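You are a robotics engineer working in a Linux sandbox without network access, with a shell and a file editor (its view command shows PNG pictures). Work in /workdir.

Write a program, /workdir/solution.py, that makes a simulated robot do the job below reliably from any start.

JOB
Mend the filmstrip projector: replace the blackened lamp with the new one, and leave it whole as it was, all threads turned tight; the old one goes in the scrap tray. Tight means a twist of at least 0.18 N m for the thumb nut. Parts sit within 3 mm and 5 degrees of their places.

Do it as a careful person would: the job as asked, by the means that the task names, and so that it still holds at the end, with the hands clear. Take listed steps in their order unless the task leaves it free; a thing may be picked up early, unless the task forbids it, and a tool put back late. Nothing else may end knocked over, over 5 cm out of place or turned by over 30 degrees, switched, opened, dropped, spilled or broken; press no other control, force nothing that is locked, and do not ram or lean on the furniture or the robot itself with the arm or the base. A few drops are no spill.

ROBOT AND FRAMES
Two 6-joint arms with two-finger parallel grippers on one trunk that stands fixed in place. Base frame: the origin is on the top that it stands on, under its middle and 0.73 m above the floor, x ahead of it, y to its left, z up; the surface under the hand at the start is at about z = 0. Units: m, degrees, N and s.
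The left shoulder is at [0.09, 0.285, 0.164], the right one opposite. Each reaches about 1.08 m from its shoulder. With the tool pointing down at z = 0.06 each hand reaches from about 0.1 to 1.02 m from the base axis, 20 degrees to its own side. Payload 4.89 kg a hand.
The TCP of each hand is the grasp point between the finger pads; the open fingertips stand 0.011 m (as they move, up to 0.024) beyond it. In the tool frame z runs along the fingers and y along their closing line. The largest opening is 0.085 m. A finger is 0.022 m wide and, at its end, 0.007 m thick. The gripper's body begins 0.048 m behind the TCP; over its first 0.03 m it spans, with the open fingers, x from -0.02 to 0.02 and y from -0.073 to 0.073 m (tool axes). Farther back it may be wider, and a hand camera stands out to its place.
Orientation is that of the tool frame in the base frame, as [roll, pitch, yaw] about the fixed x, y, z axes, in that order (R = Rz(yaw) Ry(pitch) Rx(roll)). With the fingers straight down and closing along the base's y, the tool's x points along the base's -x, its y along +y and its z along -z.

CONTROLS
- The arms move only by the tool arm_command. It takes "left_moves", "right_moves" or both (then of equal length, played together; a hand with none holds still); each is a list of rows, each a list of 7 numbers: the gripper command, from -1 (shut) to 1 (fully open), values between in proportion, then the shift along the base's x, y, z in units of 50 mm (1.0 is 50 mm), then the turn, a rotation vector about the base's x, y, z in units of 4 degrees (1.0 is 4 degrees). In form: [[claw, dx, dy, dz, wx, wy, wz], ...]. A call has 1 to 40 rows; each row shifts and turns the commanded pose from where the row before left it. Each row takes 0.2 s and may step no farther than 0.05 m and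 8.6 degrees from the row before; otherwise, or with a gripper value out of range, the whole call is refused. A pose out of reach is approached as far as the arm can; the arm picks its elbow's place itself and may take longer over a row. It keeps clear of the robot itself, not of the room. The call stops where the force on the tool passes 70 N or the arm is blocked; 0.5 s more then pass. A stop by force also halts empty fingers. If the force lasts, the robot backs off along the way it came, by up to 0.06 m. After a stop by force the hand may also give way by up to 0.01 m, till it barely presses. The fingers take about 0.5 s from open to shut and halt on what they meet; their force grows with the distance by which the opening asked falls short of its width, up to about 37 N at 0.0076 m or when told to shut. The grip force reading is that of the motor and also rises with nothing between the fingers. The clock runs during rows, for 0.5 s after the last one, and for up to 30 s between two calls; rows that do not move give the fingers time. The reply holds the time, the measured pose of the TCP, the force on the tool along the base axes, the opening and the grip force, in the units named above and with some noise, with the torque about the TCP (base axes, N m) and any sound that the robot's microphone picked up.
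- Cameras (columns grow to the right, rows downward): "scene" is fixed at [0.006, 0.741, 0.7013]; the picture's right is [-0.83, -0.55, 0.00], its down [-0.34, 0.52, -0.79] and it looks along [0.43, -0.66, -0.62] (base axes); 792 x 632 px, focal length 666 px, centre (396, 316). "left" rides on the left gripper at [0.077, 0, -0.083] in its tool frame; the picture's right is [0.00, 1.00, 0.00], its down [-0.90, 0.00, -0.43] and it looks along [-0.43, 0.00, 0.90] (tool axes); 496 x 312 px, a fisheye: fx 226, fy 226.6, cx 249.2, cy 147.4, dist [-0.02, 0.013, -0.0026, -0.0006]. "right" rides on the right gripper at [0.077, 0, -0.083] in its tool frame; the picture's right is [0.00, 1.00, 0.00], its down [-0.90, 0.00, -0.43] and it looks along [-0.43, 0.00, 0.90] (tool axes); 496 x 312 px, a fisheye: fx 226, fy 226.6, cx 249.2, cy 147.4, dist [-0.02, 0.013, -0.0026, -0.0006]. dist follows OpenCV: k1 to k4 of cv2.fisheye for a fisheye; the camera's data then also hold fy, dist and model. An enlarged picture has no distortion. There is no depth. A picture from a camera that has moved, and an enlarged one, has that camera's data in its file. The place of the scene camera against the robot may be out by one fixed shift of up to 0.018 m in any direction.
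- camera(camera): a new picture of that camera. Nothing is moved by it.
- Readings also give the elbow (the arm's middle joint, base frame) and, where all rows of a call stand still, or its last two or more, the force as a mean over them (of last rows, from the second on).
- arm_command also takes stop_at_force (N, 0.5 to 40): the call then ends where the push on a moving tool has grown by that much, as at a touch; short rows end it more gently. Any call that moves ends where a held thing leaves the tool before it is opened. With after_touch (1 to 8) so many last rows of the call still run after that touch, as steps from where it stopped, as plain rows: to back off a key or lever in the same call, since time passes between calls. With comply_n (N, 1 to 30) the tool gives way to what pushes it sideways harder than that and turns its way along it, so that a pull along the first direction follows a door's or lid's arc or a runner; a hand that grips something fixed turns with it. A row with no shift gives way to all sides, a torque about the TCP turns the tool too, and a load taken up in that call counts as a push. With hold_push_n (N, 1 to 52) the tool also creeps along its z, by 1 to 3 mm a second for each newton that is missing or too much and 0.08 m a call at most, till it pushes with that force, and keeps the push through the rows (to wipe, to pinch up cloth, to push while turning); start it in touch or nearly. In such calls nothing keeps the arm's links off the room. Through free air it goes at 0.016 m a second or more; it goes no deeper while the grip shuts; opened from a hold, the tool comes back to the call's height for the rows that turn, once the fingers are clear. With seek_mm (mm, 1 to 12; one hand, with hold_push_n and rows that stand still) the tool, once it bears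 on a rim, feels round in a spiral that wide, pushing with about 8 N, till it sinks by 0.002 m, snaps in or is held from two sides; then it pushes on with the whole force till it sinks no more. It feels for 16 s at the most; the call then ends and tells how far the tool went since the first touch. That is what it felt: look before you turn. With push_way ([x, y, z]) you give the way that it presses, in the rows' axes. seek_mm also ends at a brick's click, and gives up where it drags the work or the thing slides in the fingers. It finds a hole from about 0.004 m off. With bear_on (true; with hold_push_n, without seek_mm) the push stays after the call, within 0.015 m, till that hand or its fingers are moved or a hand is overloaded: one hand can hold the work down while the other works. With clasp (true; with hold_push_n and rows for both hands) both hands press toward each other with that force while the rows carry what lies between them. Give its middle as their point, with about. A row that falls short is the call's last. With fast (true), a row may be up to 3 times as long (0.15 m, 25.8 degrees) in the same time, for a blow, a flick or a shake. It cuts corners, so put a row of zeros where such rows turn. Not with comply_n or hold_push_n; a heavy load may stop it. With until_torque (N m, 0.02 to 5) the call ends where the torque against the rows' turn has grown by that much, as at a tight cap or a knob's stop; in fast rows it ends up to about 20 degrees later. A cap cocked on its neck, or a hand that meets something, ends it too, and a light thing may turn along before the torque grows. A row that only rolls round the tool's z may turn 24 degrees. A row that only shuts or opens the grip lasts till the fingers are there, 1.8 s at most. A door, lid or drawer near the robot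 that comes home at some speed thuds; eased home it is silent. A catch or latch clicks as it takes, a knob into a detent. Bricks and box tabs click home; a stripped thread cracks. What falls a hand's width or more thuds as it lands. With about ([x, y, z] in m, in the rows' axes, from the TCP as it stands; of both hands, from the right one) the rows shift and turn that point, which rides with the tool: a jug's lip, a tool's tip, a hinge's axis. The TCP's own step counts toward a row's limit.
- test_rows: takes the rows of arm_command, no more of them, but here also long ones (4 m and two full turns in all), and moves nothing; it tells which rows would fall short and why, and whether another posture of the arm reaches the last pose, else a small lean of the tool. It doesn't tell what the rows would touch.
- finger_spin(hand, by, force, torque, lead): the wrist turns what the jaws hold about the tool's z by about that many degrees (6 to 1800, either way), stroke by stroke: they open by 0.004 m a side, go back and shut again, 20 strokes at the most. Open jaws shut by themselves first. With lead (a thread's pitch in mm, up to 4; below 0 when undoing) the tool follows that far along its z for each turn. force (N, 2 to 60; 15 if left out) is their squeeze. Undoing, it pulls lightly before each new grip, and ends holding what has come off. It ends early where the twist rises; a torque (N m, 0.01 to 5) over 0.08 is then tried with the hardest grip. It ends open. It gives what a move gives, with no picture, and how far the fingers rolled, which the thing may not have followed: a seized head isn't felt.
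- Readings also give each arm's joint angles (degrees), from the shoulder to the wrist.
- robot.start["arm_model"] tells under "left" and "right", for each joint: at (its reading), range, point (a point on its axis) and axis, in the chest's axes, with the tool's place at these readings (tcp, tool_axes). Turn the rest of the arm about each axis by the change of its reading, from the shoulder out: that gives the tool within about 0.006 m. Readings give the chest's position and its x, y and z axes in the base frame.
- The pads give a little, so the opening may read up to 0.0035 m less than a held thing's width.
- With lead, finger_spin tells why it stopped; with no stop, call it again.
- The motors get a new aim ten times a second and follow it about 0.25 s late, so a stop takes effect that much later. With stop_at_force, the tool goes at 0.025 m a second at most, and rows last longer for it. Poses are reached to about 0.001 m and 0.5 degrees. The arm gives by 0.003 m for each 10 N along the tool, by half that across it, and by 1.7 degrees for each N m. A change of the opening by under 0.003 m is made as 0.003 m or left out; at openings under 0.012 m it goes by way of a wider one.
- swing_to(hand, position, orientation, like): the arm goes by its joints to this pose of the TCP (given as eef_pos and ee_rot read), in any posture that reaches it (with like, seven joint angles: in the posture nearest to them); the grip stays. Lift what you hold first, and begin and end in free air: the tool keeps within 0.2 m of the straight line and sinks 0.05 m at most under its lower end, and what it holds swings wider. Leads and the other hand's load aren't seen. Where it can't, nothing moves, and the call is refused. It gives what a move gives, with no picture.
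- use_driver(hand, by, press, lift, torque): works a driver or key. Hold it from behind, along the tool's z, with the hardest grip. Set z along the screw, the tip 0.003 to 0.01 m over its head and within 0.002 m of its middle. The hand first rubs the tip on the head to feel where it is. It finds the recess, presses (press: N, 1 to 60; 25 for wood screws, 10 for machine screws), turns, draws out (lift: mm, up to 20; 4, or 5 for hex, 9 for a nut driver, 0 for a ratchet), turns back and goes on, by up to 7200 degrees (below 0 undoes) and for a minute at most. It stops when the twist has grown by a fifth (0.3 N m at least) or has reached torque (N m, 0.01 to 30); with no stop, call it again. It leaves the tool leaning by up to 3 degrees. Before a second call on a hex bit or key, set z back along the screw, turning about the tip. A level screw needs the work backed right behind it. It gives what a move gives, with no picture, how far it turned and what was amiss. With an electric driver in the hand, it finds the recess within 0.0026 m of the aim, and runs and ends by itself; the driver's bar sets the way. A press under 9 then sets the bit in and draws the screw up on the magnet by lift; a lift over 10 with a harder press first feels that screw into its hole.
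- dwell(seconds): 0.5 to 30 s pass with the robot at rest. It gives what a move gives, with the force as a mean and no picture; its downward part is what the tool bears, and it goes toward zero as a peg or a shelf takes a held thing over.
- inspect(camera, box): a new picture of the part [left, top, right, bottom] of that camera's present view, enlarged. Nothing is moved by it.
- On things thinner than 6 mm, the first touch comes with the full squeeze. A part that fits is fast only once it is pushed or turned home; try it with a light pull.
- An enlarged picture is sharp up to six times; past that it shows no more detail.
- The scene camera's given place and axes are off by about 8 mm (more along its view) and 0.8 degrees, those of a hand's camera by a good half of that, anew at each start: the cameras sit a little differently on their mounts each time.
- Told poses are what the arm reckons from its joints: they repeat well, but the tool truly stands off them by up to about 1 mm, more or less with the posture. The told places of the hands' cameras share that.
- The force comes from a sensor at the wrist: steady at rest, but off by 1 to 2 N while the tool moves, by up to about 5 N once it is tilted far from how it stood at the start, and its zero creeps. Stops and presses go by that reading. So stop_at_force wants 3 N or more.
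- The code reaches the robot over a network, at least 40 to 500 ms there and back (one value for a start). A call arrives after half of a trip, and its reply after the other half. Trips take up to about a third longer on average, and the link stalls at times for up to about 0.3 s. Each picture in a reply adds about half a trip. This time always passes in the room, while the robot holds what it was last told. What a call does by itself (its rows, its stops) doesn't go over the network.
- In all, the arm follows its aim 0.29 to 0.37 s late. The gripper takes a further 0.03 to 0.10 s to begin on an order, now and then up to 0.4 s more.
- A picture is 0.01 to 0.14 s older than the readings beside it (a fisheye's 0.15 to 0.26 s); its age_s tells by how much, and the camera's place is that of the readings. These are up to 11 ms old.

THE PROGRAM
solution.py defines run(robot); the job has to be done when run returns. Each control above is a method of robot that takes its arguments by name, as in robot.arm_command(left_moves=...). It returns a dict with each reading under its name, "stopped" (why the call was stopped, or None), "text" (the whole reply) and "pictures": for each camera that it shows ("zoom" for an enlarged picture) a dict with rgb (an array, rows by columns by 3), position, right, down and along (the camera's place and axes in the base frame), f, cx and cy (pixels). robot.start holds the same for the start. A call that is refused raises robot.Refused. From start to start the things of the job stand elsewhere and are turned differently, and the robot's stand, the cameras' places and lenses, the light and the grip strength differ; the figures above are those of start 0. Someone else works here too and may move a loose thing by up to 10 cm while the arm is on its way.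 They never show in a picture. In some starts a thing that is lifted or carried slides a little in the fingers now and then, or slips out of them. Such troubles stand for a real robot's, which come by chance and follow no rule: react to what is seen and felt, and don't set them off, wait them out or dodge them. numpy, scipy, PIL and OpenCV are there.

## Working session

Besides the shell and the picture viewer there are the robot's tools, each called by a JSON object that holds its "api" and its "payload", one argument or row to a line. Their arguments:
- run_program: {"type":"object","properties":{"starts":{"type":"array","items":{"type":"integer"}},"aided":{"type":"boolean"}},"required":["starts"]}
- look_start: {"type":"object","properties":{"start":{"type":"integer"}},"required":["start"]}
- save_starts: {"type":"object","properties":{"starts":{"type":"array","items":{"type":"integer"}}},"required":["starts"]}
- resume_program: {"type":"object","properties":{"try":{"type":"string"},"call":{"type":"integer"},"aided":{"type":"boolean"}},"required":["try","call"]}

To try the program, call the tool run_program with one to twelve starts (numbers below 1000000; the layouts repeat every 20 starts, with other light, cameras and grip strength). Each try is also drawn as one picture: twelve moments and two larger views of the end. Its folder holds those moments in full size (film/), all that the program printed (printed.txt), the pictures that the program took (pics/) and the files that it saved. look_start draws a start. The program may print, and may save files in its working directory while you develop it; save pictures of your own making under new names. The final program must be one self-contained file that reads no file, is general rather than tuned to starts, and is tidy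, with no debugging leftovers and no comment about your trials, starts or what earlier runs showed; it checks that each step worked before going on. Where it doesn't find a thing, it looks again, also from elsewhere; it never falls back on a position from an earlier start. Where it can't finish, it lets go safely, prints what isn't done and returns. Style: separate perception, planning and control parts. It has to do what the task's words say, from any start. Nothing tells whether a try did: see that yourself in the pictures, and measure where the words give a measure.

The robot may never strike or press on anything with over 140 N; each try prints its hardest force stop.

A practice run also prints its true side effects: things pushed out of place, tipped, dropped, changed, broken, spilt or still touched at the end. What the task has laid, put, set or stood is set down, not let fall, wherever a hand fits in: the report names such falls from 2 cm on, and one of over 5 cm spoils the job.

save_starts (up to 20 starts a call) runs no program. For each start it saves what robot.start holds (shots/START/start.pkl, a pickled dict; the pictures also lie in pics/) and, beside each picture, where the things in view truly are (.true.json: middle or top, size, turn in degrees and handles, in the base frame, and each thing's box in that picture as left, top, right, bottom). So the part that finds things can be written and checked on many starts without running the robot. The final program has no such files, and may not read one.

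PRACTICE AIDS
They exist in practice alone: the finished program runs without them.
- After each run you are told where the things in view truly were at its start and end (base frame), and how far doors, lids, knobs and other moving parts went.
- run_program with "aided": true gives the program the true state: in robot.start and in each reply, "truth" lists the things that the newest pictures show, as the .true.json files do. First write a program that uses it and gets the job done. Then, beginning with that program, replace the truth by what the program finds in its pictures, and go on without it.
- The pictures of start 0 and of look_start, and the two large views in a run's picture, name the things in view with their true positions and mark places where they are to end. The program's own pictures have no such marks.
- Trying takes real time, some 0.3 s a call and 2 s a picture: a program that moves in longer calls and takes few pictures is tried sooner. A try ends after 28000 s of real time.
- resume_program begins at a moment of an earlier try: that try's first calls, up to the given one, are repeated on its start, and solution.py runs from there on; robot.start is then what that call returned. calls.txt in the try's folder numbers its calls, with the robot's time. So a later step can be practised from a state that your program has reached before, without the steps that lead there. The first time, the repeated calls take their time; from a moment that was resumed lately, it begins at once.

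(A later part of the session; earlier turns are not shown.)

```bash
cd /workdir && cat src/c_perception.py
```

```text
# ==================================================================================================
# Perception
# ==================================================================================================

CONTRAST = np.array([[0.58, 0.58, 0.58], [2.1, -2.1, 0], [1.2, 1.2, -2.4]], np.float32)
MAP_CELL = 0.004
MAP = grid(np.arange(0.04, 0.70, MAP_CELL), np.arange(-0.56, 0.60, MAP_CELL))


def camera_pose(picture):
    pose = shift(*picture["position"])
    axes = np.array([picture["right"], picture["down"], picture["along"]]).T
    pose[:3, :3] = Rotation.from_matrix(axes).as_matrix()
    return pose


def project(lens, camera, points):
    local = carry(inv(camera), points)
    flat = local[..., :2] / np.maximum(local[..., 2:], 1e-4)
    if "dist" in lens:
        angle = np.arctan(norm(flat, axis=-1, keepdims=True))
        flat = unit(flat) * angle * np.polyval([*lens["dist"][::-1], 1], angle ** 2)
    return flat * (lens["f"], lens.get("fy", lens["f"])) + (lens["cx"], lens["cy"])


def nudge(values):
    """The pose for a shift in millimetres and a rotation vector."""
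    return shift(*np.asarray(values[:3]) / 1000) @ turn(*values[3:6])


def sample(image, pixels, outside=0.0):
    count = pixels.size // 2
    rows = np.resize(pixels.astype(np.float32), (count // 512 + 1, 512, 2))
    found = cv2.remap(image, rows, None, cv2.INTER_LINEAR, borderMode=cv2.BORDER_CONSTANT, borderValue=outside)
    return found.reshape(-1, *image.shape[2:])[:count].reshape(pixels.shape[:-1] + image.shape[2:])


class View:
    """A picture, the pose of its camera, and by name the bodies that were known when it was taken."""

    def __init__(self, picture, correction, table_colour, bodies):
        self.lens = picture
        self.camera = camera_pose(picture) @ correction
        self.eye = place(self.camera)
        self.bodies = bodies
        rgb = cv2.GaussianBlur(picture["rgb"].astype(np.float32), (0, 0), 1.0)
        self.size = np.array(rgb.shape[1::-1])
        contrast = rgb @ CONTRAST.T
        self.dx = cv2.Sobel(contrast, cv2.CV_32F, 1, 0) / 8
        self.dy = cv2.Sobel(contrast, cv2.CV_32F, 0, 1) / 8
        self.grain = 1.0 + 1.5 * np.median(np.sqrt((self.dx ** 2 + self.dy ** 2).sum(-1)))
        red, green, blue = np.moveaxis(np.log(rgb + 6), -1, 0)
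        self.colour = np.stack([red - green, blue - green, (red + green + blue) / 3], -1)
        if table_colour is None:
            seen = sample(self.colour, self.project(MAP[5:100, 65:250]), (np.nan,) * 3)
            table_colour = np.nanmedian(seen, axis=(0, 1))
        self.table_colour = table_colour

    def without(self, *names):
        view = copy(self)
        view.bodies = {name: body for name, body in self.bodies.items() if name not in names}
        return view

    def project(self, points):
        return project(self.lens, self.camera, points)

    def pixel_size(self, point):
        return norm(point - self.eye) / self.lens["f"]

    def mask(self, bodies, margin=2):
        """The pixels that the bodies cover."""
        mask = np.zeros(self.size[::-1], np.uint8)
        for body in bodies:
            for solid in body.shape.solids:
                points = carry(body.pose, solid.points)
                points = points[(points - self.eye) @ self.camera[:3, 2] > 0.02]
                if len(points) > 2:
                    cv2.fillConvexPoly(mask, cv2.convexHull(self.project(points).astype(np.int32)), 1)
        return cv2.dilate(mask, np.ones((2 * margin + 1,) * 2, np.uint8)) > 0

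    def tint(self, name):
        image = np.float32(TINTS[name.removeprefix("not ")](*np.moveaxis(self.colour - self.table_colour, -1, 0)))
        return 1 - image if name.startswith("not ") else image

    def shows(self, points, bodies=()):
        """Which points lie in the picture with no body before them."""
        pixels = self.project(points)
        seen = np.all((pixels > 5) & (pixels < self.size - 6), -1)
        if "dist" in self.lens:
            seen &= norm(pixels - self.size / 2, axis=-1) < 0.46 * self.size[0]
        ways, lengths = unit(self.eye - points), norm(self.eye - points, axis=-1)
        for body in (*bodies, *self.bodies.values()):
            reach = np.maximum(np.sum((body.middle - points) * ways, -1, keepdims=True), 0)
            rays = np.flatnonzero(seen & (norm(points + reach * ways - body.middle, axis=-1) < body.shape.radius))
            gone = np.full(len(rays), 0.0006)
            while len(rays):
                gap = body.distance(points[rays] + gone[:, None] * ways[rays], opaque=True)
                seen[rays[gap < -0.0002]] = False
                gone += np.maximum(gap, 0.0003 + 0.15 * np.minimum(gone, 0.015))
                going = seen[rays] & (gone < np.minimum(reach[rays, 0] + body.shape.radius, lengths[rays]))
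                rays, gone = rays[going], gone[going]
        return seen

    def outline(self, body, spacing=4):
        """The body's visible edge points in its own frame, and the edges' normals in the picture."""
        local = body.shape.outline(carry(inv(body.pose), self.eye))
        world = moved(body.pose, local)
        pixels = self.project(world[:, :3])
        along = unit(self.project(world[:, :3] + 1e-4 * world[:, 3:]) - pixels)
        seen = np.flatnonzero(self.shows(world[:, :3], [body]))
        _, first = np.unique(pixels[seen] // spacing, axis=0, return_index=True)
        keep = seen[first]
        return local[keep, :3], along[keep, ::-1] * (1, -1)

    def edges_at(self, pixels, normals):
        """The contrast along the normals, and how clearly it is an edge that runs that way (0 to 1)."""
        dx, dy = sample(self.dx, pixels), sample(self.dy, pixels)
        nx, ny = normals[..., :1], normals[..., 1:]
        across, along = norm(dx * nx + dy * ny, axis=-1), norm(dy * nx - dx * ny, axis=-1)
        return across, np.maximum(across ** 2 - 3 * along ** 2, 0) / (across ** 2 + self.grain ** 2)

    def edge_offsets(self, pixels, normals, reach):
        """How far the nearest clear edge lies along each normal, and how clear it is."""
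        steps = np.arange(-reach - 1, reach + 1.1, 0.5)
        contrast, clarity = self.edges_at(pixels[:, None] + steps[:, None] * normals[:, None], normals[:, None])
        before, here, after = contrast[:, :-2], contrast[:, 1:-1], contrast[:, 2:]
        clarity = clarity[:, 1:-1] * ((here >= before) & (here > after))
        best = np.arange(len(pixels)), np.argmax(clarity * here ** 0.3 * np.exp(-(steps[1:-1] / reach) ** 2), 1)
        bend = np.minimum(before - 2 * here + after, -1e-6)[best]
        return steps[1:-1][best[1]] + np.clip(0.25 * (before - after)[best] / bend, -0.3, 0.3), clarity[best]


class Colours:
    """How well a thing of one kind would account for the colours in a view (0 to 1)."""

    def __init__(self, view, kind):
        self.view, self.kind = view, kind
        hidden = view.mask(body for name, body in view.bodies.items() if name not in SUPPORTS)
        self.maps = [cv2.GaussianBlur(np.where(hidden, np.float32(0.5), view.tint(tint)), (0, 0), 1.0)
                     for tint, _ in kind.patches]

    def score(self, pose, shifts=np.zeros((1, 3))):
        shares = [sample(image, self.view.project(carry(pose, points) + shifts[:, None]), 0.5).mean(-1)
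                  for image, (_, points) in zip(self.maps, self.kind.patches)]
        if self.kind.pinches:
            around = carry(pose, self.kind.shape.middle) + rings(self.kind.shape.radius + 0.006, 0, count=16)
            shares.append(1 - sample(self.maps[0], self.view.project(around + shifts[:, None]), 0.5).mean(-1))
        return np.prod(shares, 0) ** (1 / len(shares))

    def search(self, resting, centre, radius, count=3):
        """The best poses on the level of `centre` and within `radius` of it."""
        size = self.kind.shape.radius
        step = np.clip(size / 12, 0.0025, 0.007)
        span = np.arange(-radius, radius, step)
        spots = grid(span, span).reshape(-1, 3)
        spots = spots[norm(spots, axis=1) < radius] + centre
        anchors = carry(resting, self.kind.patches[0][1])
        slack = round(norm(anchors[:, :2], axis=1).min() / self.view.pixel_size(centre))
        wanted = cv2.dilate(np.float32(self.maps[0] > 0.7), np.ones((2 * slack + 1,) * 2))
        spots = spots[sample(wanted, self.view.project(spots + (0, 0, anchors[:, 2].mean()))) > 0.5]
        if not len(spots):
            return []
        period = self.kind.period if abs(resting[2, 2]) > 0.99 else 360
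        twist = np.degrees(2 * step / size) * (period > 0)
        yaws = np.arange(0, period, twist) if period else [0]
        scores = np.array([self.score(turn(z=yaw) @ resting, spots) for yaw in yaws])
        poses = []
        while len(poses) < count and scores.max() > 0.45:
            yaw, spot = np.unravel_index(scores.argmax(), scores.shape)
            poses.append(self.polish(shift(*spots[spot]) @ turn(z=yaws[yaw]) @ resting, step, twist))
            scores[:, norm(spots - spots[spot], axis=1) < min(size, 0.04)] = 0
        return poses

    def polish(self, pose, step, twist):
        for scale in (1, 0.5, 0.25):
            shifts = patch(-1, 1, -1, 1, 0, 5, 5) * step * scale
            pivot = shift(*carry(pose, self.kind.shape.middle))
            poses = [pivot @ turn(z=share * twist * scale) @ inv(pivot) @ pose for share in (0, -0.3, 0.3, -0.6, 0.6)]
            scores = np.array([self.score(trial, shifts) - 0.1 * norm(shifts, axis=1) for trial in poses])
            best = np.unravel_index(scores.argmax(), scores.shape)
            pose = shift(*shifts[best[1]]) @ poses[best[0]]
        return pose


def slide(view, body, radius, axes):
    """The body's pose, shifted in the x-y plane of `axes` to where its outline meets most edges."""
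    points, normals = view.outline(body, spacing=7)
    if len(points) < 8:
        return body.pose
    step = 2 * view.pixel_size(body.middle)
    span = step * np.arange(-(radius // step), radius // step + 1)
    shifts = grid(span, span).reshape(-1, 3) @ axes[:3, :3].T
    _, clarity = view.edges_at(view.project(carry(body.pose, points) + shifts[:, None]), normals)
    return shift(*shifts[np.argmax(clarity.mean(1) - 2 * norm(shifts, axis=1))]) @ body.pose


def fit_edges(views, body, spread, axes, reaches=(7, 4, 2.5, 2)):
    """The pose at which the body's outline lies on the edges in the views, and their support (0 to 1).

    `spread` tells how far it may lie from the given pose, in millimetres and degrees along `axes`.
    """
    pivot = shift(*body.middle - place(axes)) @ axes
    stiffness = np.asarray(spread, float) ** -2
    values = np.zeros(6)

    def pose_at(trial):
        return pivot @ nudge(trial) @ inv(pivot) @ body.pose

    def pixels_at(trial):
        pose = pose_at(trial)
        return [view.project(carry(pose, points)) for view, (points, _) in zip(views, outlines)]

    for index, reach in enumerate(reaches):
        if index % 2 == 0:
            outlines = [view.outline(Body(body.shape, pose_at(values))) for view in views]
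            if min(len(points) for points, _ in outlines) < 15:
                return body.pose, 0.0
            normals = np.vstack([normal for _, normal in outlines])
        for _ in range(2):
            pixels = pixels_at(values)
            offsets, clarity = np.hstack([view.edge_offsets(spots, normal, reach)
                                          for view, spots, (_, normal) in zip(views, pixels, outlines)])
            slopes = np.stack([np.sum((np.vstack(pixels_at(values + 0.01 * way)) - np.vstack(pixels)) * normals, 1)
                               for way in np.eye(6)], 1) / 0.01
            change = np.zeros(6)
            for width in np.array([1, 0.6, 0.4, 0.3, 0.3]) * reach:
                weights = 0.25 * clarity / (1 + ((offsets - slopes @ change) / width) ** 2) ** 2
                change = np.linalg.solve(slopes.T @ (weights[:, None] * slopes) + np.diag(stiffness),
                                         slopes.T @ (weights * offsets) - stiffness * values)
            values = values + change
    return pose_at(values), float(np.mean(clarity * np.exp(-((offsets - slopes @ change) / 1.5) ** 2)))


def solve_mount(views, poses):
    """The camera's error on its mount and the hood's pose, from the hood's pose as each view has it."""
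    corners = patch(-0.05, 0.05, -0.028, 0.028, 0.104, 3, 3)
    level = shift(*place(poses[0])[:2], SEATS["hood"].pose[2, 3]) @ turn(z=heading(poses[0][:3, 0]))

    def hood(values):
        return level @ nudge([*values[6:9], 0, 0, values[9]])

    def misses(values):
        pixels = [(project(view.lens, view.camera @ nudge(values), carry(hood(values), corners))
                   - view.project(carry(pose, corners))).ravel() for view, pose in zip(views, poses)]
        return np.r_[np.concatenate(pixels), values[:3] / 3, values[3:6] / 0.3, values[8] / 0.4]

    result = least_squares(misses, np.zeros(10))
    return nudge(result.x), hood(result.x), float(np.sqrt(np.mean(result.fun ** 2)))


class Table:
    """Which part of the table is bare, and what lies on it besides the things of the job."""

    def __init__(self):
        self.bare = np.zeros(MAP.shape[:2], bool)
        self.covered = np.zeros(MAP.shape[:2], bool)
        self.room = np.zeros(MAP.shape[:2])
        self.heaps = np.ones(MAP.shape[:2])

    def update(self, view):
        pixels = view.project(MAP)
        steep = unit(view.eye - MAP)[..., 2] > 0.6
        seen = steep & (sample(np.float32(view.mask(view.bodies.values(), margin=4)), pixels, 1.0) == 0)
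        bare = sample(view.tint("table"), pixels) > 0.5
        self.bare[seen], self.covered[seen] = bare[seen], ~bare[seen]
        self.room = ndimage.distance_transform_edt(ndimage.binary_closing(self.bare)) * MAP_CELL
        heaps = ndimage.binary_opening(self.covered, np.ones((5, 5)))
        self.heaps = (ndimage.distance_transform_edt(~heaps) - ndimage.distance_transform_edt(heaps)) * MAP_CELL

    def distance(self, points):
        """How far points are from the unknown things, which are taken for steep heaps."""
        cells = ((points - MAP[0, 0]) / MAP_CELL)[:, :2].T
        aside = ndimage.map_coordinates(self.heaps, cells, order=1, mode="nearest")
        return np.maximum(0.55 * points[:, 2] + 0.83 * aside, points[:, 2] - 0.09)


class Scene:
    """What is known of the things: their poses, which are on the projector and which is held."""

    def __init__(self):
        self.poses = {}
        self.mounted = set()
        self.held = None
        self.in_hand = None
        self.table = Table()

    def body(self, name):
        return Body(KINDS[name].shape, self.poses[name])

    def bodies(self, *without):
        return {name: self.body(name) for name in self.poses if name not in (self.held, *without)}

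    def load(self, tool, in_hand=None):
        return Body(KINDS[self.held].shape, tool @ (self.in_hand if in_hand is None else in_hand))

    def let_go(self, tool):
        self.poses[self.held], self.held = tool @ self.in_hand, None

    def seat(self, name):
        return self.poses["projector"] @ SEATS[name].pose

    def record(self, name, pose):
        """Note a pose; of those that look the same, the one nearest to the last known."""
        before, period = self.poses.get(name), KINDS[name].period
        if before is not None and period:
            pose = max((pose @ turn(z=angle) for angle in range(0, 360, period)),
                       key=lambda twin: twin[:3, 0] @ before[:3, 0])
        if name == "projector":
            for part in self.mounted:
                self.poses[part] = pose @ (SEATS[part].pose if before is None else inv(before) @ self.poses[part])
        self.poses[name] = pose


class Eye:
    """Finds and measures things with the hand's camera, from wherever the hand is."""

    FLAT = (10, 10, 0.3, 0.1, 0.1, 10)
    RAISED = (10, 10, 5, 0.3, 0.3, 10)
    LOOSE = (10, 10, 6, 10, 10, 10)
    THREADED = (3, 3, 4, 0.1, 0.1, 0.1)
    GUIDED = (0.5, 0.5, 4, 2, 2, 2)
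    PINCHED = (6, 0.5, 6, 0.3, 5, 0.7)

    def __init__(self, arm, scene):
        self.arm, self.scene = arm, scene
        self.lens = arm.robot.start["pictures"][arm.side]
        self.mount = inv(arm.pose) @ camera_pose(self.lens)
        self.correction = np.eye(4)
        self.table_colour = None

    def view(self, point=None, half=None):
        """The whole picture, or an enlarged one that shows `half` to each side of a point."""
        if point is None:
            picture = self.arm.call("camera", camera=self.arm.side)["pictures"][self.arm.side]
        else:
            camera = self.arm.pose @ self.mount @ self.correction
            size = np.array(self.lens["rgb"].shape[1::-1])
            reach = np.clip(self.lens["f"] * np.arctan(half / norm(point - place(camera))), 30, size.min() / 2)
            middle = np.clip(project(self.lens, camera, point), reach, size - reach)
            box = [int(edge) for edge in (*(middle - reach), *(middle + reach))]
            picture = self.arm.call("inspect", camera=self.arm.side, box=box)["pictures"]["zoom"]
        tool = camera_pose(picture) @ inv(self.mount)
        bodies = {"hand": hand(tool, self.arm.opening), **self.scene.bodies()}
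        if self.scene.held:
            bodies[self.scene.held] = self.scene.load(tool)
        view = View(picture, self.correction, self.table_colour, bodies)
        self.table_colour = view.table_colour
        return view

    def close_view(self, name, margin=0.018):
        body = self.scene.load(self.arm.pose) if name == self.scene.held else self.scene.body(name)
        if name == "projector":
            return self.view(carry(body.pose, (0, -0.02, 0.1)), 0.085)
        return self.view(body.middle, body.shape.radius + margin)

    def measure(self, name, view, radius=0.010, spread=FLAT):
        """Refine the place and heading of a thing that is about where it was. Tells whether it is there."""
        view = view.without(name)
        pose = slide(view, self.scene.body(name), radius, np.eye(4))
        pose, support = fit_edges([view], Body(KINDS[name].shape, pose), spread, np.eye(4))
        there = support > KINDS[name].support
        if there:
            self.scene.record(name, pose)
        return there

    def measure_load(self):
        """Refine the held part's pose in the hand. Tells whether it was seen there."""
        name = self.scene.held
        view = self.close_view(name).without(name)
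        tool, load = view.bodies["hand"].pose, self.scene.load(view.bodies["hand"].pose)
        fits = []
        for pitch in (0, -8, 8, -16, 16):
            pivot = tool @ shift(z=0.015)
            pose = slide(view, Body(load.shape, pivot @ turn(y=pitch) @ inv(pivot) @ load.pose), 0.008, tool)
            fits.append(fit_edges([view], Body(load.shape, pose), self.PINCHED, tool))
            if fits[-1][1] > KINDS[name].support + 0.12:
                break
        pose, support = max(fits, key=lambda fit: fit[1])
        if support > KINDS[name].support:
            self.scene.in_hand = inv(tool) @ pose
        return support > KINDS[name].support

    def sightings(self, name, view, centre, radius, count):
        """Poses that the colours speak for, the likeliest first."""
        kind = KINDS[name]
        colours = Colours(view, kind)
        poses = [pose for rest in kind.rests for pose in colours.search(kind.resting(rest), centre, radius, count)]
        return sorted(poses, key=lambda pose: -colours.score(pose)[0])

    def perches(self, body, view, height):
        """The places on the line of sight, up to that much higher, where something would bear the body."""
        supports = [other for name, other in view.bodies.items() if name in SUPPORTS]
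        way = (view.eye - body.middle) / (view.eye - body.middle)[2]
        raised = [Body(body.shape, shift(*rise * way) @ body.pose) for rise in np.arange(0, height, 0.002)]
        free = [all(trial.gap(support) > -0.0025 for support in supports) for trial in raised]
        return [trial for trial, here, below in zip(raised, free, [False, *free]) if here and not below]

    def best_fit(self, name, views, bodies, spread, riders=()):
        """Fit a thing from each of some rough poses. Returns the best pose, or None if none convinces."""
        kind, fits = KINDS[name], []
        colours = Colours(views[-1], kind)
        for body in bodies:
            views[-1].bodies.update({part: Body(KINDS[part].shape, body.pose @ SEATS[part].pose) for part in riders})
            start = Body(body.shape, slide(views[-1], body, 0.006, np.eye(4)))
            pose, support = fit_edges(views, start, spread, np.eye(4))
            fits.append((support, colours.score(pose)[0], pose))
        support, colour, pose = max(fits, key=lambda fit: fit[0] * fit[1] ** 0.5, default=(0, 0, None))
        return pose if colour > 0.5 and colour * support > 0.7 * kind.support else None

    def guesses(self, name, view, body):
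        """The ways in which a thing may lie about where the given body is."""
        kind, level = KINDS[name], max(body.points[:, 2].min(), 0)
        near = [Body(kind.shape, pose) for pose in self.sightings(name, view, np.r_[body.middle[:2], level], 0.03, 1)]
        return [perch for guess in near for perch in self.perches(guess, view, 0.016)] if kind.pinches else near

    def find(self, name, wide, centre, radius):
        """Search a wide view for a thing, and make sure of it in an enlarged one."""
        kind, riders = KINDS[name], self.scene.mounted if name == "projector" else ()
        wide, tried = wide.without(name, *riders), []
        for pose in self.sightings(name, wide, np.r_[centre[:2], 0], radius, 6):
            seen = Body(kind.shape, pose)
            bodies = self.perches(seen, wide, 0.15) if kind.pinches else [seen]
            if not bodies or any(norm(seen.middle - middle) < 0.02 for middle in tried):
                continue
            tried.append(seen.middle)
            view = self.view(bodies[-1].middle, 1.3 * kind.shape.radius + 0.02).without(name, *riders)
            guesses = [guess for body in bodies for guess in self.guesses(name, view, body)]
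            pose = self.best_fit(name, [view], guesses, self.RAISED if kind.pinches or riders else self.FLAT, riders)
            if pose is not None:
                self.scene.record(name, pose)
                return True
            if len(tried) == 4:
                break
        return False

    def make_out(self, name, views):
        """Tell from close views which way a part lies, and measure it. Tells whether it is there."""
        views, body = [view.without(name) for view in views], self.scene.body(name)
        pose = self.best_fit(name, views, [body, *self.guesses(name, views[-1], body)], self.LOOSE)
        if pose is not None:
            self.scene.record(name, pose)
        return pose is not None

    def finds_seated(self, name, view):
        """Whether a part is on its seat or in its guide over it; if so, it counts as mounted."""
        kind, seat, view = KINDS[name], self.scene.seat(name), view.without(name)
        pose, support = max((fit_edges([view], Body(kind.shape, shift(z=rise) @ seat), self.GUIDED, np.eye(4))
                             for rise in np.arange(0, SEATS[name].entry, 0.003)), key=lambda fit: fit[1])
        seated = support > kind.support and Colours(view.without(*self.scene.mounted), kind).score(pose)[0] > 0.5
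        if seated:
            self.scene.record(name, pose)
            self.scene.mounted.add(name)
        return seated

    def missing(self, known=()):
        """The things, besides those known to be, that should be in sight but show neither colour nor outline."""
        names, wide = [], self.view()
        for name, body in self.scene.bodies(*self.scene.mounted, *known).items():
            view = wide.without(name, *(self.scene.mounted if name == "projector" else ()))
            tint, points = KINDS[name].patches[0]
            points = carry(body.pose, points)
            points = points[view.shows(points) & (unit(view.eye - points)[:, 2] > 0.5)]
            faded = len(points) > 10 and sample(view.tint(tint), view.project(points)).mean() < 0.3
            if faded and not self.measure(name, self.close_view(name)):
                names.append(name)
        return names
```

```bash
cd /workdir && cat src/d_planning.py src/e_control.py
```

```text
# ==================================================================================================
# Planning
# ==================================================================================================

def straight(start, end, step=0.03, other_way=False):
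    """Poses from one to another along a line; `other_way` takes the long way round the tool's z."""
    lean = swing(start[:3, 2], end[:3, 2])
    roll = heading((inv(turned(start, turn(*lean))) @ end)[:3, 0])
    if other_way:
        roll -= np.copysign(360, roll)
    way = place(end) - place(start)
    count = int(np.ceil(max(norm(way) / step, np.hypot(norm(lean), roll) / 8, 1)))
    return [shift(*way * share) @ turned(start, turn(*lean * share)) @ turn(z=roll * share)
            for share in np.arange(1, count + 1) / count]


def pointing_down(point, yaw=0.0, pitch=0.0):
    return shift(*point) @ turn(z=yaw) @ DOWN @ turn(y=pitch)


def at_height(pose, height):
    return shift(z=height - pose[2, 3]) @ pose


def backed_off(tool, distance=0.055):
    return tool @ shift(z=-distance)


class Chain:
    """The arm's joints, to keep a path within their ranges and the wrist clear of things."""

    def __init__(self, start, side):
        model, chest = start["arm_model"][side], np.array(start["chest position"])
        self.used = [index for index, axis in enumerate(model["axis"]) if norm(axis) > 0.5]
        self.points = np.array(model["point"])[self.used] + chest
        self.axes = unit(np.array(model["axis"])[self.used])
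        self.rest = np.array(model["at"])[self.used]
        self.limits = np.array(model["range"])[self.used] + (4, -4)
        self.tool = shift(*(model["tcp"] + chest))
        self.tool[:3, :3] = Rotation.from_matrix(np.array(model["tool_axes"]).T).as_matrix()

    def forward(self, angles):
        motion, points, axes = np.eye(4), [], []
        for point, axis, angle in zip(self.points, self.axes, angles - self.rest):
            points.append(carry(motion, point))
            axes.append(motion[:3, :3] @ axis)
            motion = motion @ shift(*point) @ turn(*axis * angle) @ shift(*-point)
        return motion @ self.tool, np.array(points), np.array(axes)

    def wrists(self, path, joints):
        """The wrist's joint centres along a path, or None where a joint would leave its range."""
        angles, centres = np.array(joints)[self.used], []
        for goal in path:
            for _ in range(12):
                tool, points, axes = self.forward(angles)
                error = np.r_[place(goal) - place(tool), np.radians(rotation_between(tool, goal))]
                if np.abs(error).max() < 1e-3:
                    break
                slopes = np.c_[np.cross(axes, place(tool) - points), axes].T
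                change = np.linalg.solve(slopes.T @ slopes + 1e-6 * np.eye(6), slopes.T @ error)
                angles = angles + np.degrees(np.clip(change, -0.5, 0.5))
            if np.abs(error).max() > 1e-3 or np.any((angles < self.limits[:, 0]) | (angles > self.limits[:, 1])):
                return None
            centres += [points[3] - 0.02 * axes[3], points[4], points[5]]
        return np.array(centres)


@dataclass
class Grip:
    """How a part is to be taken: the pinch, the part's pose, and its pose in the tool frame."""
    pinch: Pinch
    part: np.ndarray
    in_hand: np.ndarray

    @property
    def tool(self):
        return self.part @ inv(self.in_hand)


def grip_on(kind, pose, pinch, closing, lean=0, aside=0):
    """The grip that closes along a level direction, the tool leaning about it."""
    if not kind.period:
        across = np.cross(pose[:3, 2], (0, 0, 1)) if pinch.way else closing
        pose = pose @ turn(z=heading(pose[:3, :3].T @ across) - 90)
    if pinch.way:
        closing = pose[:3, :3] @ pinch.way * np.sign(pose[:3, :3] @ pinch.way @ closing)
    tool = pointing_down(carry(pose, (0, 0, pinch.height)), heading(closing) - 90)
    tool = turned(tool, turn(*swing(tool[:3, 1], closing))) @ shift(x=aside) @ turn(y=lean)
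    sine, cosine = np.sin(np.radians(lean)), np.cos(np.radians(lean))
    depth = min(pinch.depth, tool[2, 3] - carry(pose, kind.shape.points)[:, 2].min() - 0.001)
    beyond = (depth - (PAD - 0.005 * abs(sine)) * abs(sine)) / cosine
    tool = tool @ shift(0.005 * sine, 0, beyond - fingertip(pinch.width))
    return Grip(pinch, pose, inv(tool) @ pose)


def grips(kind, pose):
    """Every grip on a part as it lies, the plainest first."""
    for pinch in kind.pinches:
        if pinch.way:
            lines = [pose[:3, :3] @ pinch.way]
        elif abs(pose[2, 2]) < 0.9:
            lines = [unit(np.cross(pose[:3, 2], (0, 0, 1)))]
        else:
            lines = [turn(z=yaw)[:3, 1] for yaw in range(0, 180, 30)]
        closings = sorted((line * side for line in lines for side in (1, -1) if abs(line[2]) < 0.5),
                          key=lambda closing: -closing[1])
        for aside, lean, closing in itertools.product(pinch.asides, (0, 20, -20, 50, 58, -32), closings):
            grip = grip_on(kind, pose, pinch, closing, lean, aside)
            if hand(grip.tool, pinch.width + 0.004).gap(Body(kind.shape, pose)) > 0.001:
                yield grip


def set_down_poses(kind, in_hand, opening):
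    """The turns in which a part so held can be let go of on the table, the most upright first.

    Each comes with the tool's pose for it. A part that is to topple may hang a little over the table.
    """
    for rest in sorted({(side * x, side * y) for x, y in kind.rests + kind.topples for side in (1, -1)}, key=norm):
        tool = kind.resting(rest) @ inv(in_hand)
        rise = max(0.0003 - lowest(tool, opening), 0)
        if tool[2, 2] < -0.45 and rise <= (0.012 if tuple(np.abs(rest)) in kind.topples else 0):
            yield rest, shift(z=rise) @ tool


def tilt_after(kind, grip):
    """The least tilt at which a part can be let go of from a grip."""
    return next((norm(rest) for rest, _ in set_down_poses(kind, grip.in_hand, grip.pinch.width)), np.inf)


def lowest(tool, opening):
    return min(hand(tool, opening).points[:, 2].min(), Body(CAMERA, tool).points[:, 2].min() - 0.004)


def thinned(spots, apart):
    kept = []
    for spot in spots:
        if all(norm(spot - other) > apart for other in kept):
            kept.append(spot)
            yield spot


class Planner:
    """Chooses grips, places and paths that are within reach and clear of the things."""

    MARGIN = 0.018
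    WRIST = 0.065

    def __init__(self, arm, scene):
        self.arm, self.scene = arm, scene
        self.chain = Chain(arm.robot.start, arm.side)

    def clearance(self, tool, opening, without=(), loaded=False):
        movers = [hand(tool, opening), Body(CAMERA, tool)] + ([self.scene.load(tool)] if loaded else [])
        gaps = [mover.gap(body) for mover in movers for body in self.scene.bodies(*without).values()]
        return min(*gaps, *(self.scene.table.distance(mover.points).min() for mover in movers))

    def passable(self, tool, opening):
        loaded = self.scene.held is not None
        height = min(lowest(tool, opening), self.scene.load(tool).points[:, 2].min() if loaded else 1)
        return height > 0.3 or height > self.MARGIN and self.clearance(tool, opening, (), loaded) > self.MARGIN

    def reachable(self, path):
        wrists = self.chain.wrists(path, self.arm.joints)
        if wrists is None:
            return False
        gaps = [wrists[:, 2], *(body.distance(wrists) for body in self.scene.bodies().values())]
        return np.min(gaps) > self.WRIST and self.arm.reaches(path)

    def route(self, goal, opening, then=None):
        """A path up, across and down to the goal, or None. From there `then` can be reached and left again."""
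        start, last = self.arm.pose, []
        if then is not None:
            away = backed_off(then, 0.07)
            last = straight(goal, then) + straight(then, away) + straight(away, shift(z=0.15) @ away, 0.05)
        for other_way in (False, True):
            if self.chain.wrists(straight(start, goal, 0.1, other_way)[::-3][::-1] + last, self.arm.joints) is None:
                continue
            for lower in (0, 0.08, 0.16):
                path = self.arch(goal, opening, other_way, lower)
                if path and self.reachable(path + last):
                    return path
                if goal[2, 3] - start[2, 3] < lower + 0.05:
                    break
        return None

    def arch(self, goal, opening, other_way, lower):
        """The lowest clear path up, across and down. The way across starts that much lower than it ends."""
        start = self.arm.pose
        for height in np.arange(max(start[2, 3], goal[2, 3]), 0.5, 0.02):
            up, over = at_height(start, max(height - lower, start[2, 3])), at_height(goal, height)
            across = straight(up, over, other_way=other_way)
            if all(self.passable(tool, opening) for tool in [up, *across]):
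                return straight(start, up) + across + straight(over, goal)
        return None

    def first_route(self, goals):
        for goal in goals:
            path = self.passable(goal, self.arm.opening) and self.route(goal, self.arm.opening)
            if path:
                return path
        raise Failure("no way leads there")

    def lookouts(self, point, unlike=()):
        """Poses from which the hand's camera sees a point from near by, but not as the given views do."""
        for height, aside, yaw in itertools.product((0.11, 0.16, 0.22), (0, 0.07, -0.07), (0, 90, -90, 180)):
            tool = pointing_down(point + (0, 0, height), yaw) @ shift(y=aside)
            if all(norm((carry(tool, CAMERA.middle) - view.eye)[:2]) > 0.055 for view in unlike):
                yield tool

    def room(self, name, grip):
        """How far the open hand stays from other things on its way to a grip."""
        without = ("projector", *self.scene.mounted) if name in self.scene.mounted else (name,)
        return min(self.clearance(backed_off(grip.tool, back), grip.pinch.opening, without) for back in (0, 0.025, 0.055))

    def grip(self, name):
        """A grip on a part and the path to its approach: one that lets it be stood up, if any does."""
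        ranked = []
        for order, grip in enumerate(self.options(name)):
            after = tilt_after(KINDS[name], grip)
            room = self.room(name, grip) if after <= 180 and lowest(grip.tool, grip.pinch.width) > 0 else 0
            if room > 0.001:
                ranked.append((after, room < 0.004, order, grip))
        for *_, grip in sorted(ranked):
            path = self.route(backed_off(grip.tool), grip.pinch.opening, then=grip.tool)
            if path:
                return grip, path
        raise Failure(f"no grip on the {name} is free and within reach")

    def leads_on(self, name, pose):
        """Whether a part laid down so could be taken again in a way that brings it nearer to standing."""
        kind = KINDS[name]
        for grip in grips(kind, pose):
            if tilt_after(kind, grip) < tilt(pose) - 45 and self.room(name, grip) > 0.015:
                over = at_height(grip.tool, 0.3)
                for other_way in (False, True):
                    path = straight(self.arm.pose, over, 0.1, other_way) + straight(over, grip.tool, 0.1)
                    if self.reachable(path):
                        return True
        return False

    def options(self, name):
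        """The grips on a part; on the projector they come from above, across the line of the posts."""
        kind, pose, across = KINDS[name], self.scene.poses[name], self.scene.poses["projector"][:3, 1]
        if name not in self.scene.mounted:
            return list(grips(kind, pose))
        return [grip_on(kind, pose, kind.pinches[0], closing)
                for closing in sorted((across, -across), key=lambda closing: -closing[1])]

    def renewed(self, name, grip):
        """The same grip for a part whose pose has been measured again."""
        return min((option for option in self.options(name) if option.pinch is grip.pinch),
                   key=lambda option: norm(rotation_between(option.tool, grip.tool))
                   + 1000 * norm(place(option.in_hand) - place(grip.in_hand)))

    def spots(self, name):
        """Bare places on the table for the held part: first those that are near and easy to reach."""
        shape = KINDS[name].shape
        size = shape.radius if tilt(self.scene.load(self.arm.pose).pose) > 45 else norm(shape.points[:, :2], axis=1).max()
        spots = MAP[::4, ::4][self.scene.table.room[::4, ::4] > size + 0.012]
        for other, body in self.scene.bodies(*self.scene.mounted).items():
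            apart = 0.05 if KINDS[other].pinches else 0.022
            spots = spots[body.distance(spots + (0, 0, 0.01)) > size + apart]
        own, other = (norm((spots - self.chain.points[0] * (1, side, 1))[:, :2], axis=1) for side in (1, -1))
        strain = np.max([np.zeros(len(spots)), 0.34 - own, own - 0.63, 0.34 - other], axis=0)
        order = np.argsort(norm((spots - place(self.arm.pose))[:, :2], axis=1) + 5 * strain)
        return list(itertools.islice(thinned(spots[order][strain[order] < 0.05], 0.04), 30))

    def placings(self, pinch, level, spots, leans):
        """The tool's pose `level`, taken to the spots and turned so that there is room round the hand."""
        level = turn(z=heading(self.arm.pose[:3, 1]) - heading(level[:3, 1])) @ level
        for lean, spot, yaw in itertools.product(leans, spots, (0, -45, 45, -90, 90, -135, 135, 180)):
            tool = shift(*spot) @ turn(y=-lean) @ turn(z=yaw) @ level
            if min(self.clearance(pose, pinch.opening) for pose in (tool, backed_off(tool))) > 0.012:
                yield tool

    def set_down(self, name, pinch, spots, leans=(0,)):
        """A pose for the held part at one of the spots, and the hand's path to over it."""
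        in_hand = self.scene.in_hand
        for rest, level in set_down_poses(KINDS[name], in_hand, pinch.width):
            for tool in itertools.islice(self.placings(pinch, level, spots, leans), 120):
                if norm(rest) == 0 or tuple(np.abs(rest)) in KINDS[name].topples or self.leads_on(name, tool @ in_hand):
                    path = self.route(shift(z=0.025) @ tool, pinch.width, then=tool)
                    if path:
                        return tool @ in_hand, path
        raise Failure(f"there is no free place for the {name}")
# ==================================================================================================
# Control
# ==================================================================================================

class Dropped(Failure):
    """The held part has left the fingers."""


class Arm:
    """One arm of the robot. Every move checks that it got there and still holds what it held."""

    ROW_SHIFT, ROW_TURN, ROWS = 0.05, 4.0, 40
    GIVE = np.array([0.00015, 0.00015, 0.0003])  # metres for each newton, with the tool pointing down

    def __init__(self, robot, side):
        self.robot, self.side = robot, side
        self.readings = dict(robot.start)
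        self.claw = 1.0
        self.held_width = None
        self.sounds = ""

    def reading(self, name):
        return self.readings[f"{self.side}_{name}"]

    @property
    def pose(self):
        pose = shift(*self.reading("eef_pos"))
        pose[:3, :3] = Rotation.from_euler("xyz", self.reading("ee_rot"), degrees=True).as_matrix()
        return pose

    @property
    def joints(self):
        return self.reading("joint angles")

    @property
    def opening(self):
        return self.reading("grip_width")

    @property
    def force(self):
        return np.array(self.reading("contact_force"))

    def call(self, control, **arguments):
        try:
            reply = getattr(self.robot, control)(**arguments)
        except self.robot.Refused as refusal:
            raise Failure(f"{control} was refused: {refusal}") from None
        self.readings.update(reply)
        self.sounds += " ".join(text for text in reply["text"].splitlines() if text.startswith("heard"))
        return reply

    def rows(self, path):
        return [[self.claw, *map(float, (place(end) - place(start)) / self.ROW_SHIFT),
                 *map(float, rotation_between(start, end) / self.ROW_TURN)]
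                for start, end in zip([self.pose, *path], path)]

    def still(self, count):
        return [[self.claw, 0, 0, 0, 0, 0, 0]] * count

    def command(self, rows, **options):
        """Play rows. Returns why they were stopped, or None."""
        for first in range(0, len(rows), self.ROWS):
            reply = self.call("arm_command", **{f"{self.side}_moves": rows[first:first + self.ROWS]}, **options)
            if self.held_width is not None and self.opening < 0.5 * self.held_width:
                self.held_width = None
                raise Dropped("the part slipped out of the fingers")
            if "out of reach" in reply["text"]:
                raise Failure("the arm fell short of its goal")
            if reply["stopped"]:
                return reply["stopped"]
        return None

    def reaches(self, path):
        poses = path[::-(len(path) // self.ROWS + 1)][::-1]
        return "every row is in reach" in self.call("test_rows", **{f"{self.side}_moves": self.rows(poses)})["text"]

    def follow(self, path):
        """Go along a path through free air and come to rest."""
        goal = path[-1]
        stopped = self.command(self.rows(path) + self.still(2))
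        if not stopped and norm(place(self.pose) - place(goal)) > 0.002 and norm(self.force) < 8:
            stopped = self.command(self.rows(straight(self.pose, goal)) + self.still(2))
        if stopped or norm(place(self.pose) - place(goal)) > 0.006:
            raise Failure(f"the hand did not get to its goal ({stopped or 'it hangs on something'})")

    def move(self, goal, step=0.02):
        self.follow(straight(self.pose, goal, step))

    def feel(self, goal, force=5.0):
        """Go slowly toward a goal. Tells whether a touch stopped the hand."""
        return self.command(self.rows(straight(self.pose, goal, 0.004)), stop_at_force=force) is not None

    def ease(self, offset):
        """Shift the hand's aim a little, whether or not the hand can follow."""
        self.command(self.rows([shift(*offset) @ self.pose]) + self.still(2))

    def press(self, force, **options):
        """Push straight down, then take the load off."""
        self.command(self.still(10), hold_push_n=force, push_way=[0, 0, -1], **options)
        for _ in range(3):
            if norm(self.force) > 5:
                self.ease(self.GIVE * self.force)

    def pull(self, limit):
        """Draw up little by little. Tells whether what is held came free; if not, the hand goes back."""
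        start, rest = self.pose[2, 3], self.force[2]
        for _ in range(25):
            self.ease((0, 0, 0.0015))
            risen, pull = self.pose[2, 3] - start, rest - self.force[2]
            if risen > 0.003 and pull < 3:
                return True
            if pull > limit or risen > 0.015:
                break
        self.ease((0, 0, -risen - self.GIVE[2] * pull))
        return False

    def open(self, width):
        self.claw, self.held_width = float(np.clip(2 * width / FULL_OPENING - 1, -1, 1)), None
        self.command(self.still(2))

    def close(self, width):
        """Shut the fingers. Tells whether they hold something about that wide."""
        self.claw = -1.0
        self.command(self.still(2))
        if abs(self.opening - width) < 0.0035:
            self.held_width = width
        return self.held_width is not None

    def spin(self, angle, **options):
        """Turn a nut stroke by stroke. Returns why the fingers stopped."""
        self.held_width = None
        reply = self.call("finger_spin", hand=self.side, by=angle, force=30, lead=np.copysign(1.0, angle), **options)
        self.claw = -1.0 if self.reading("finger_force") > 10 else 2 * self.opening / FULL_OPENING - 1
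        return reply["stopped"] or ""
```

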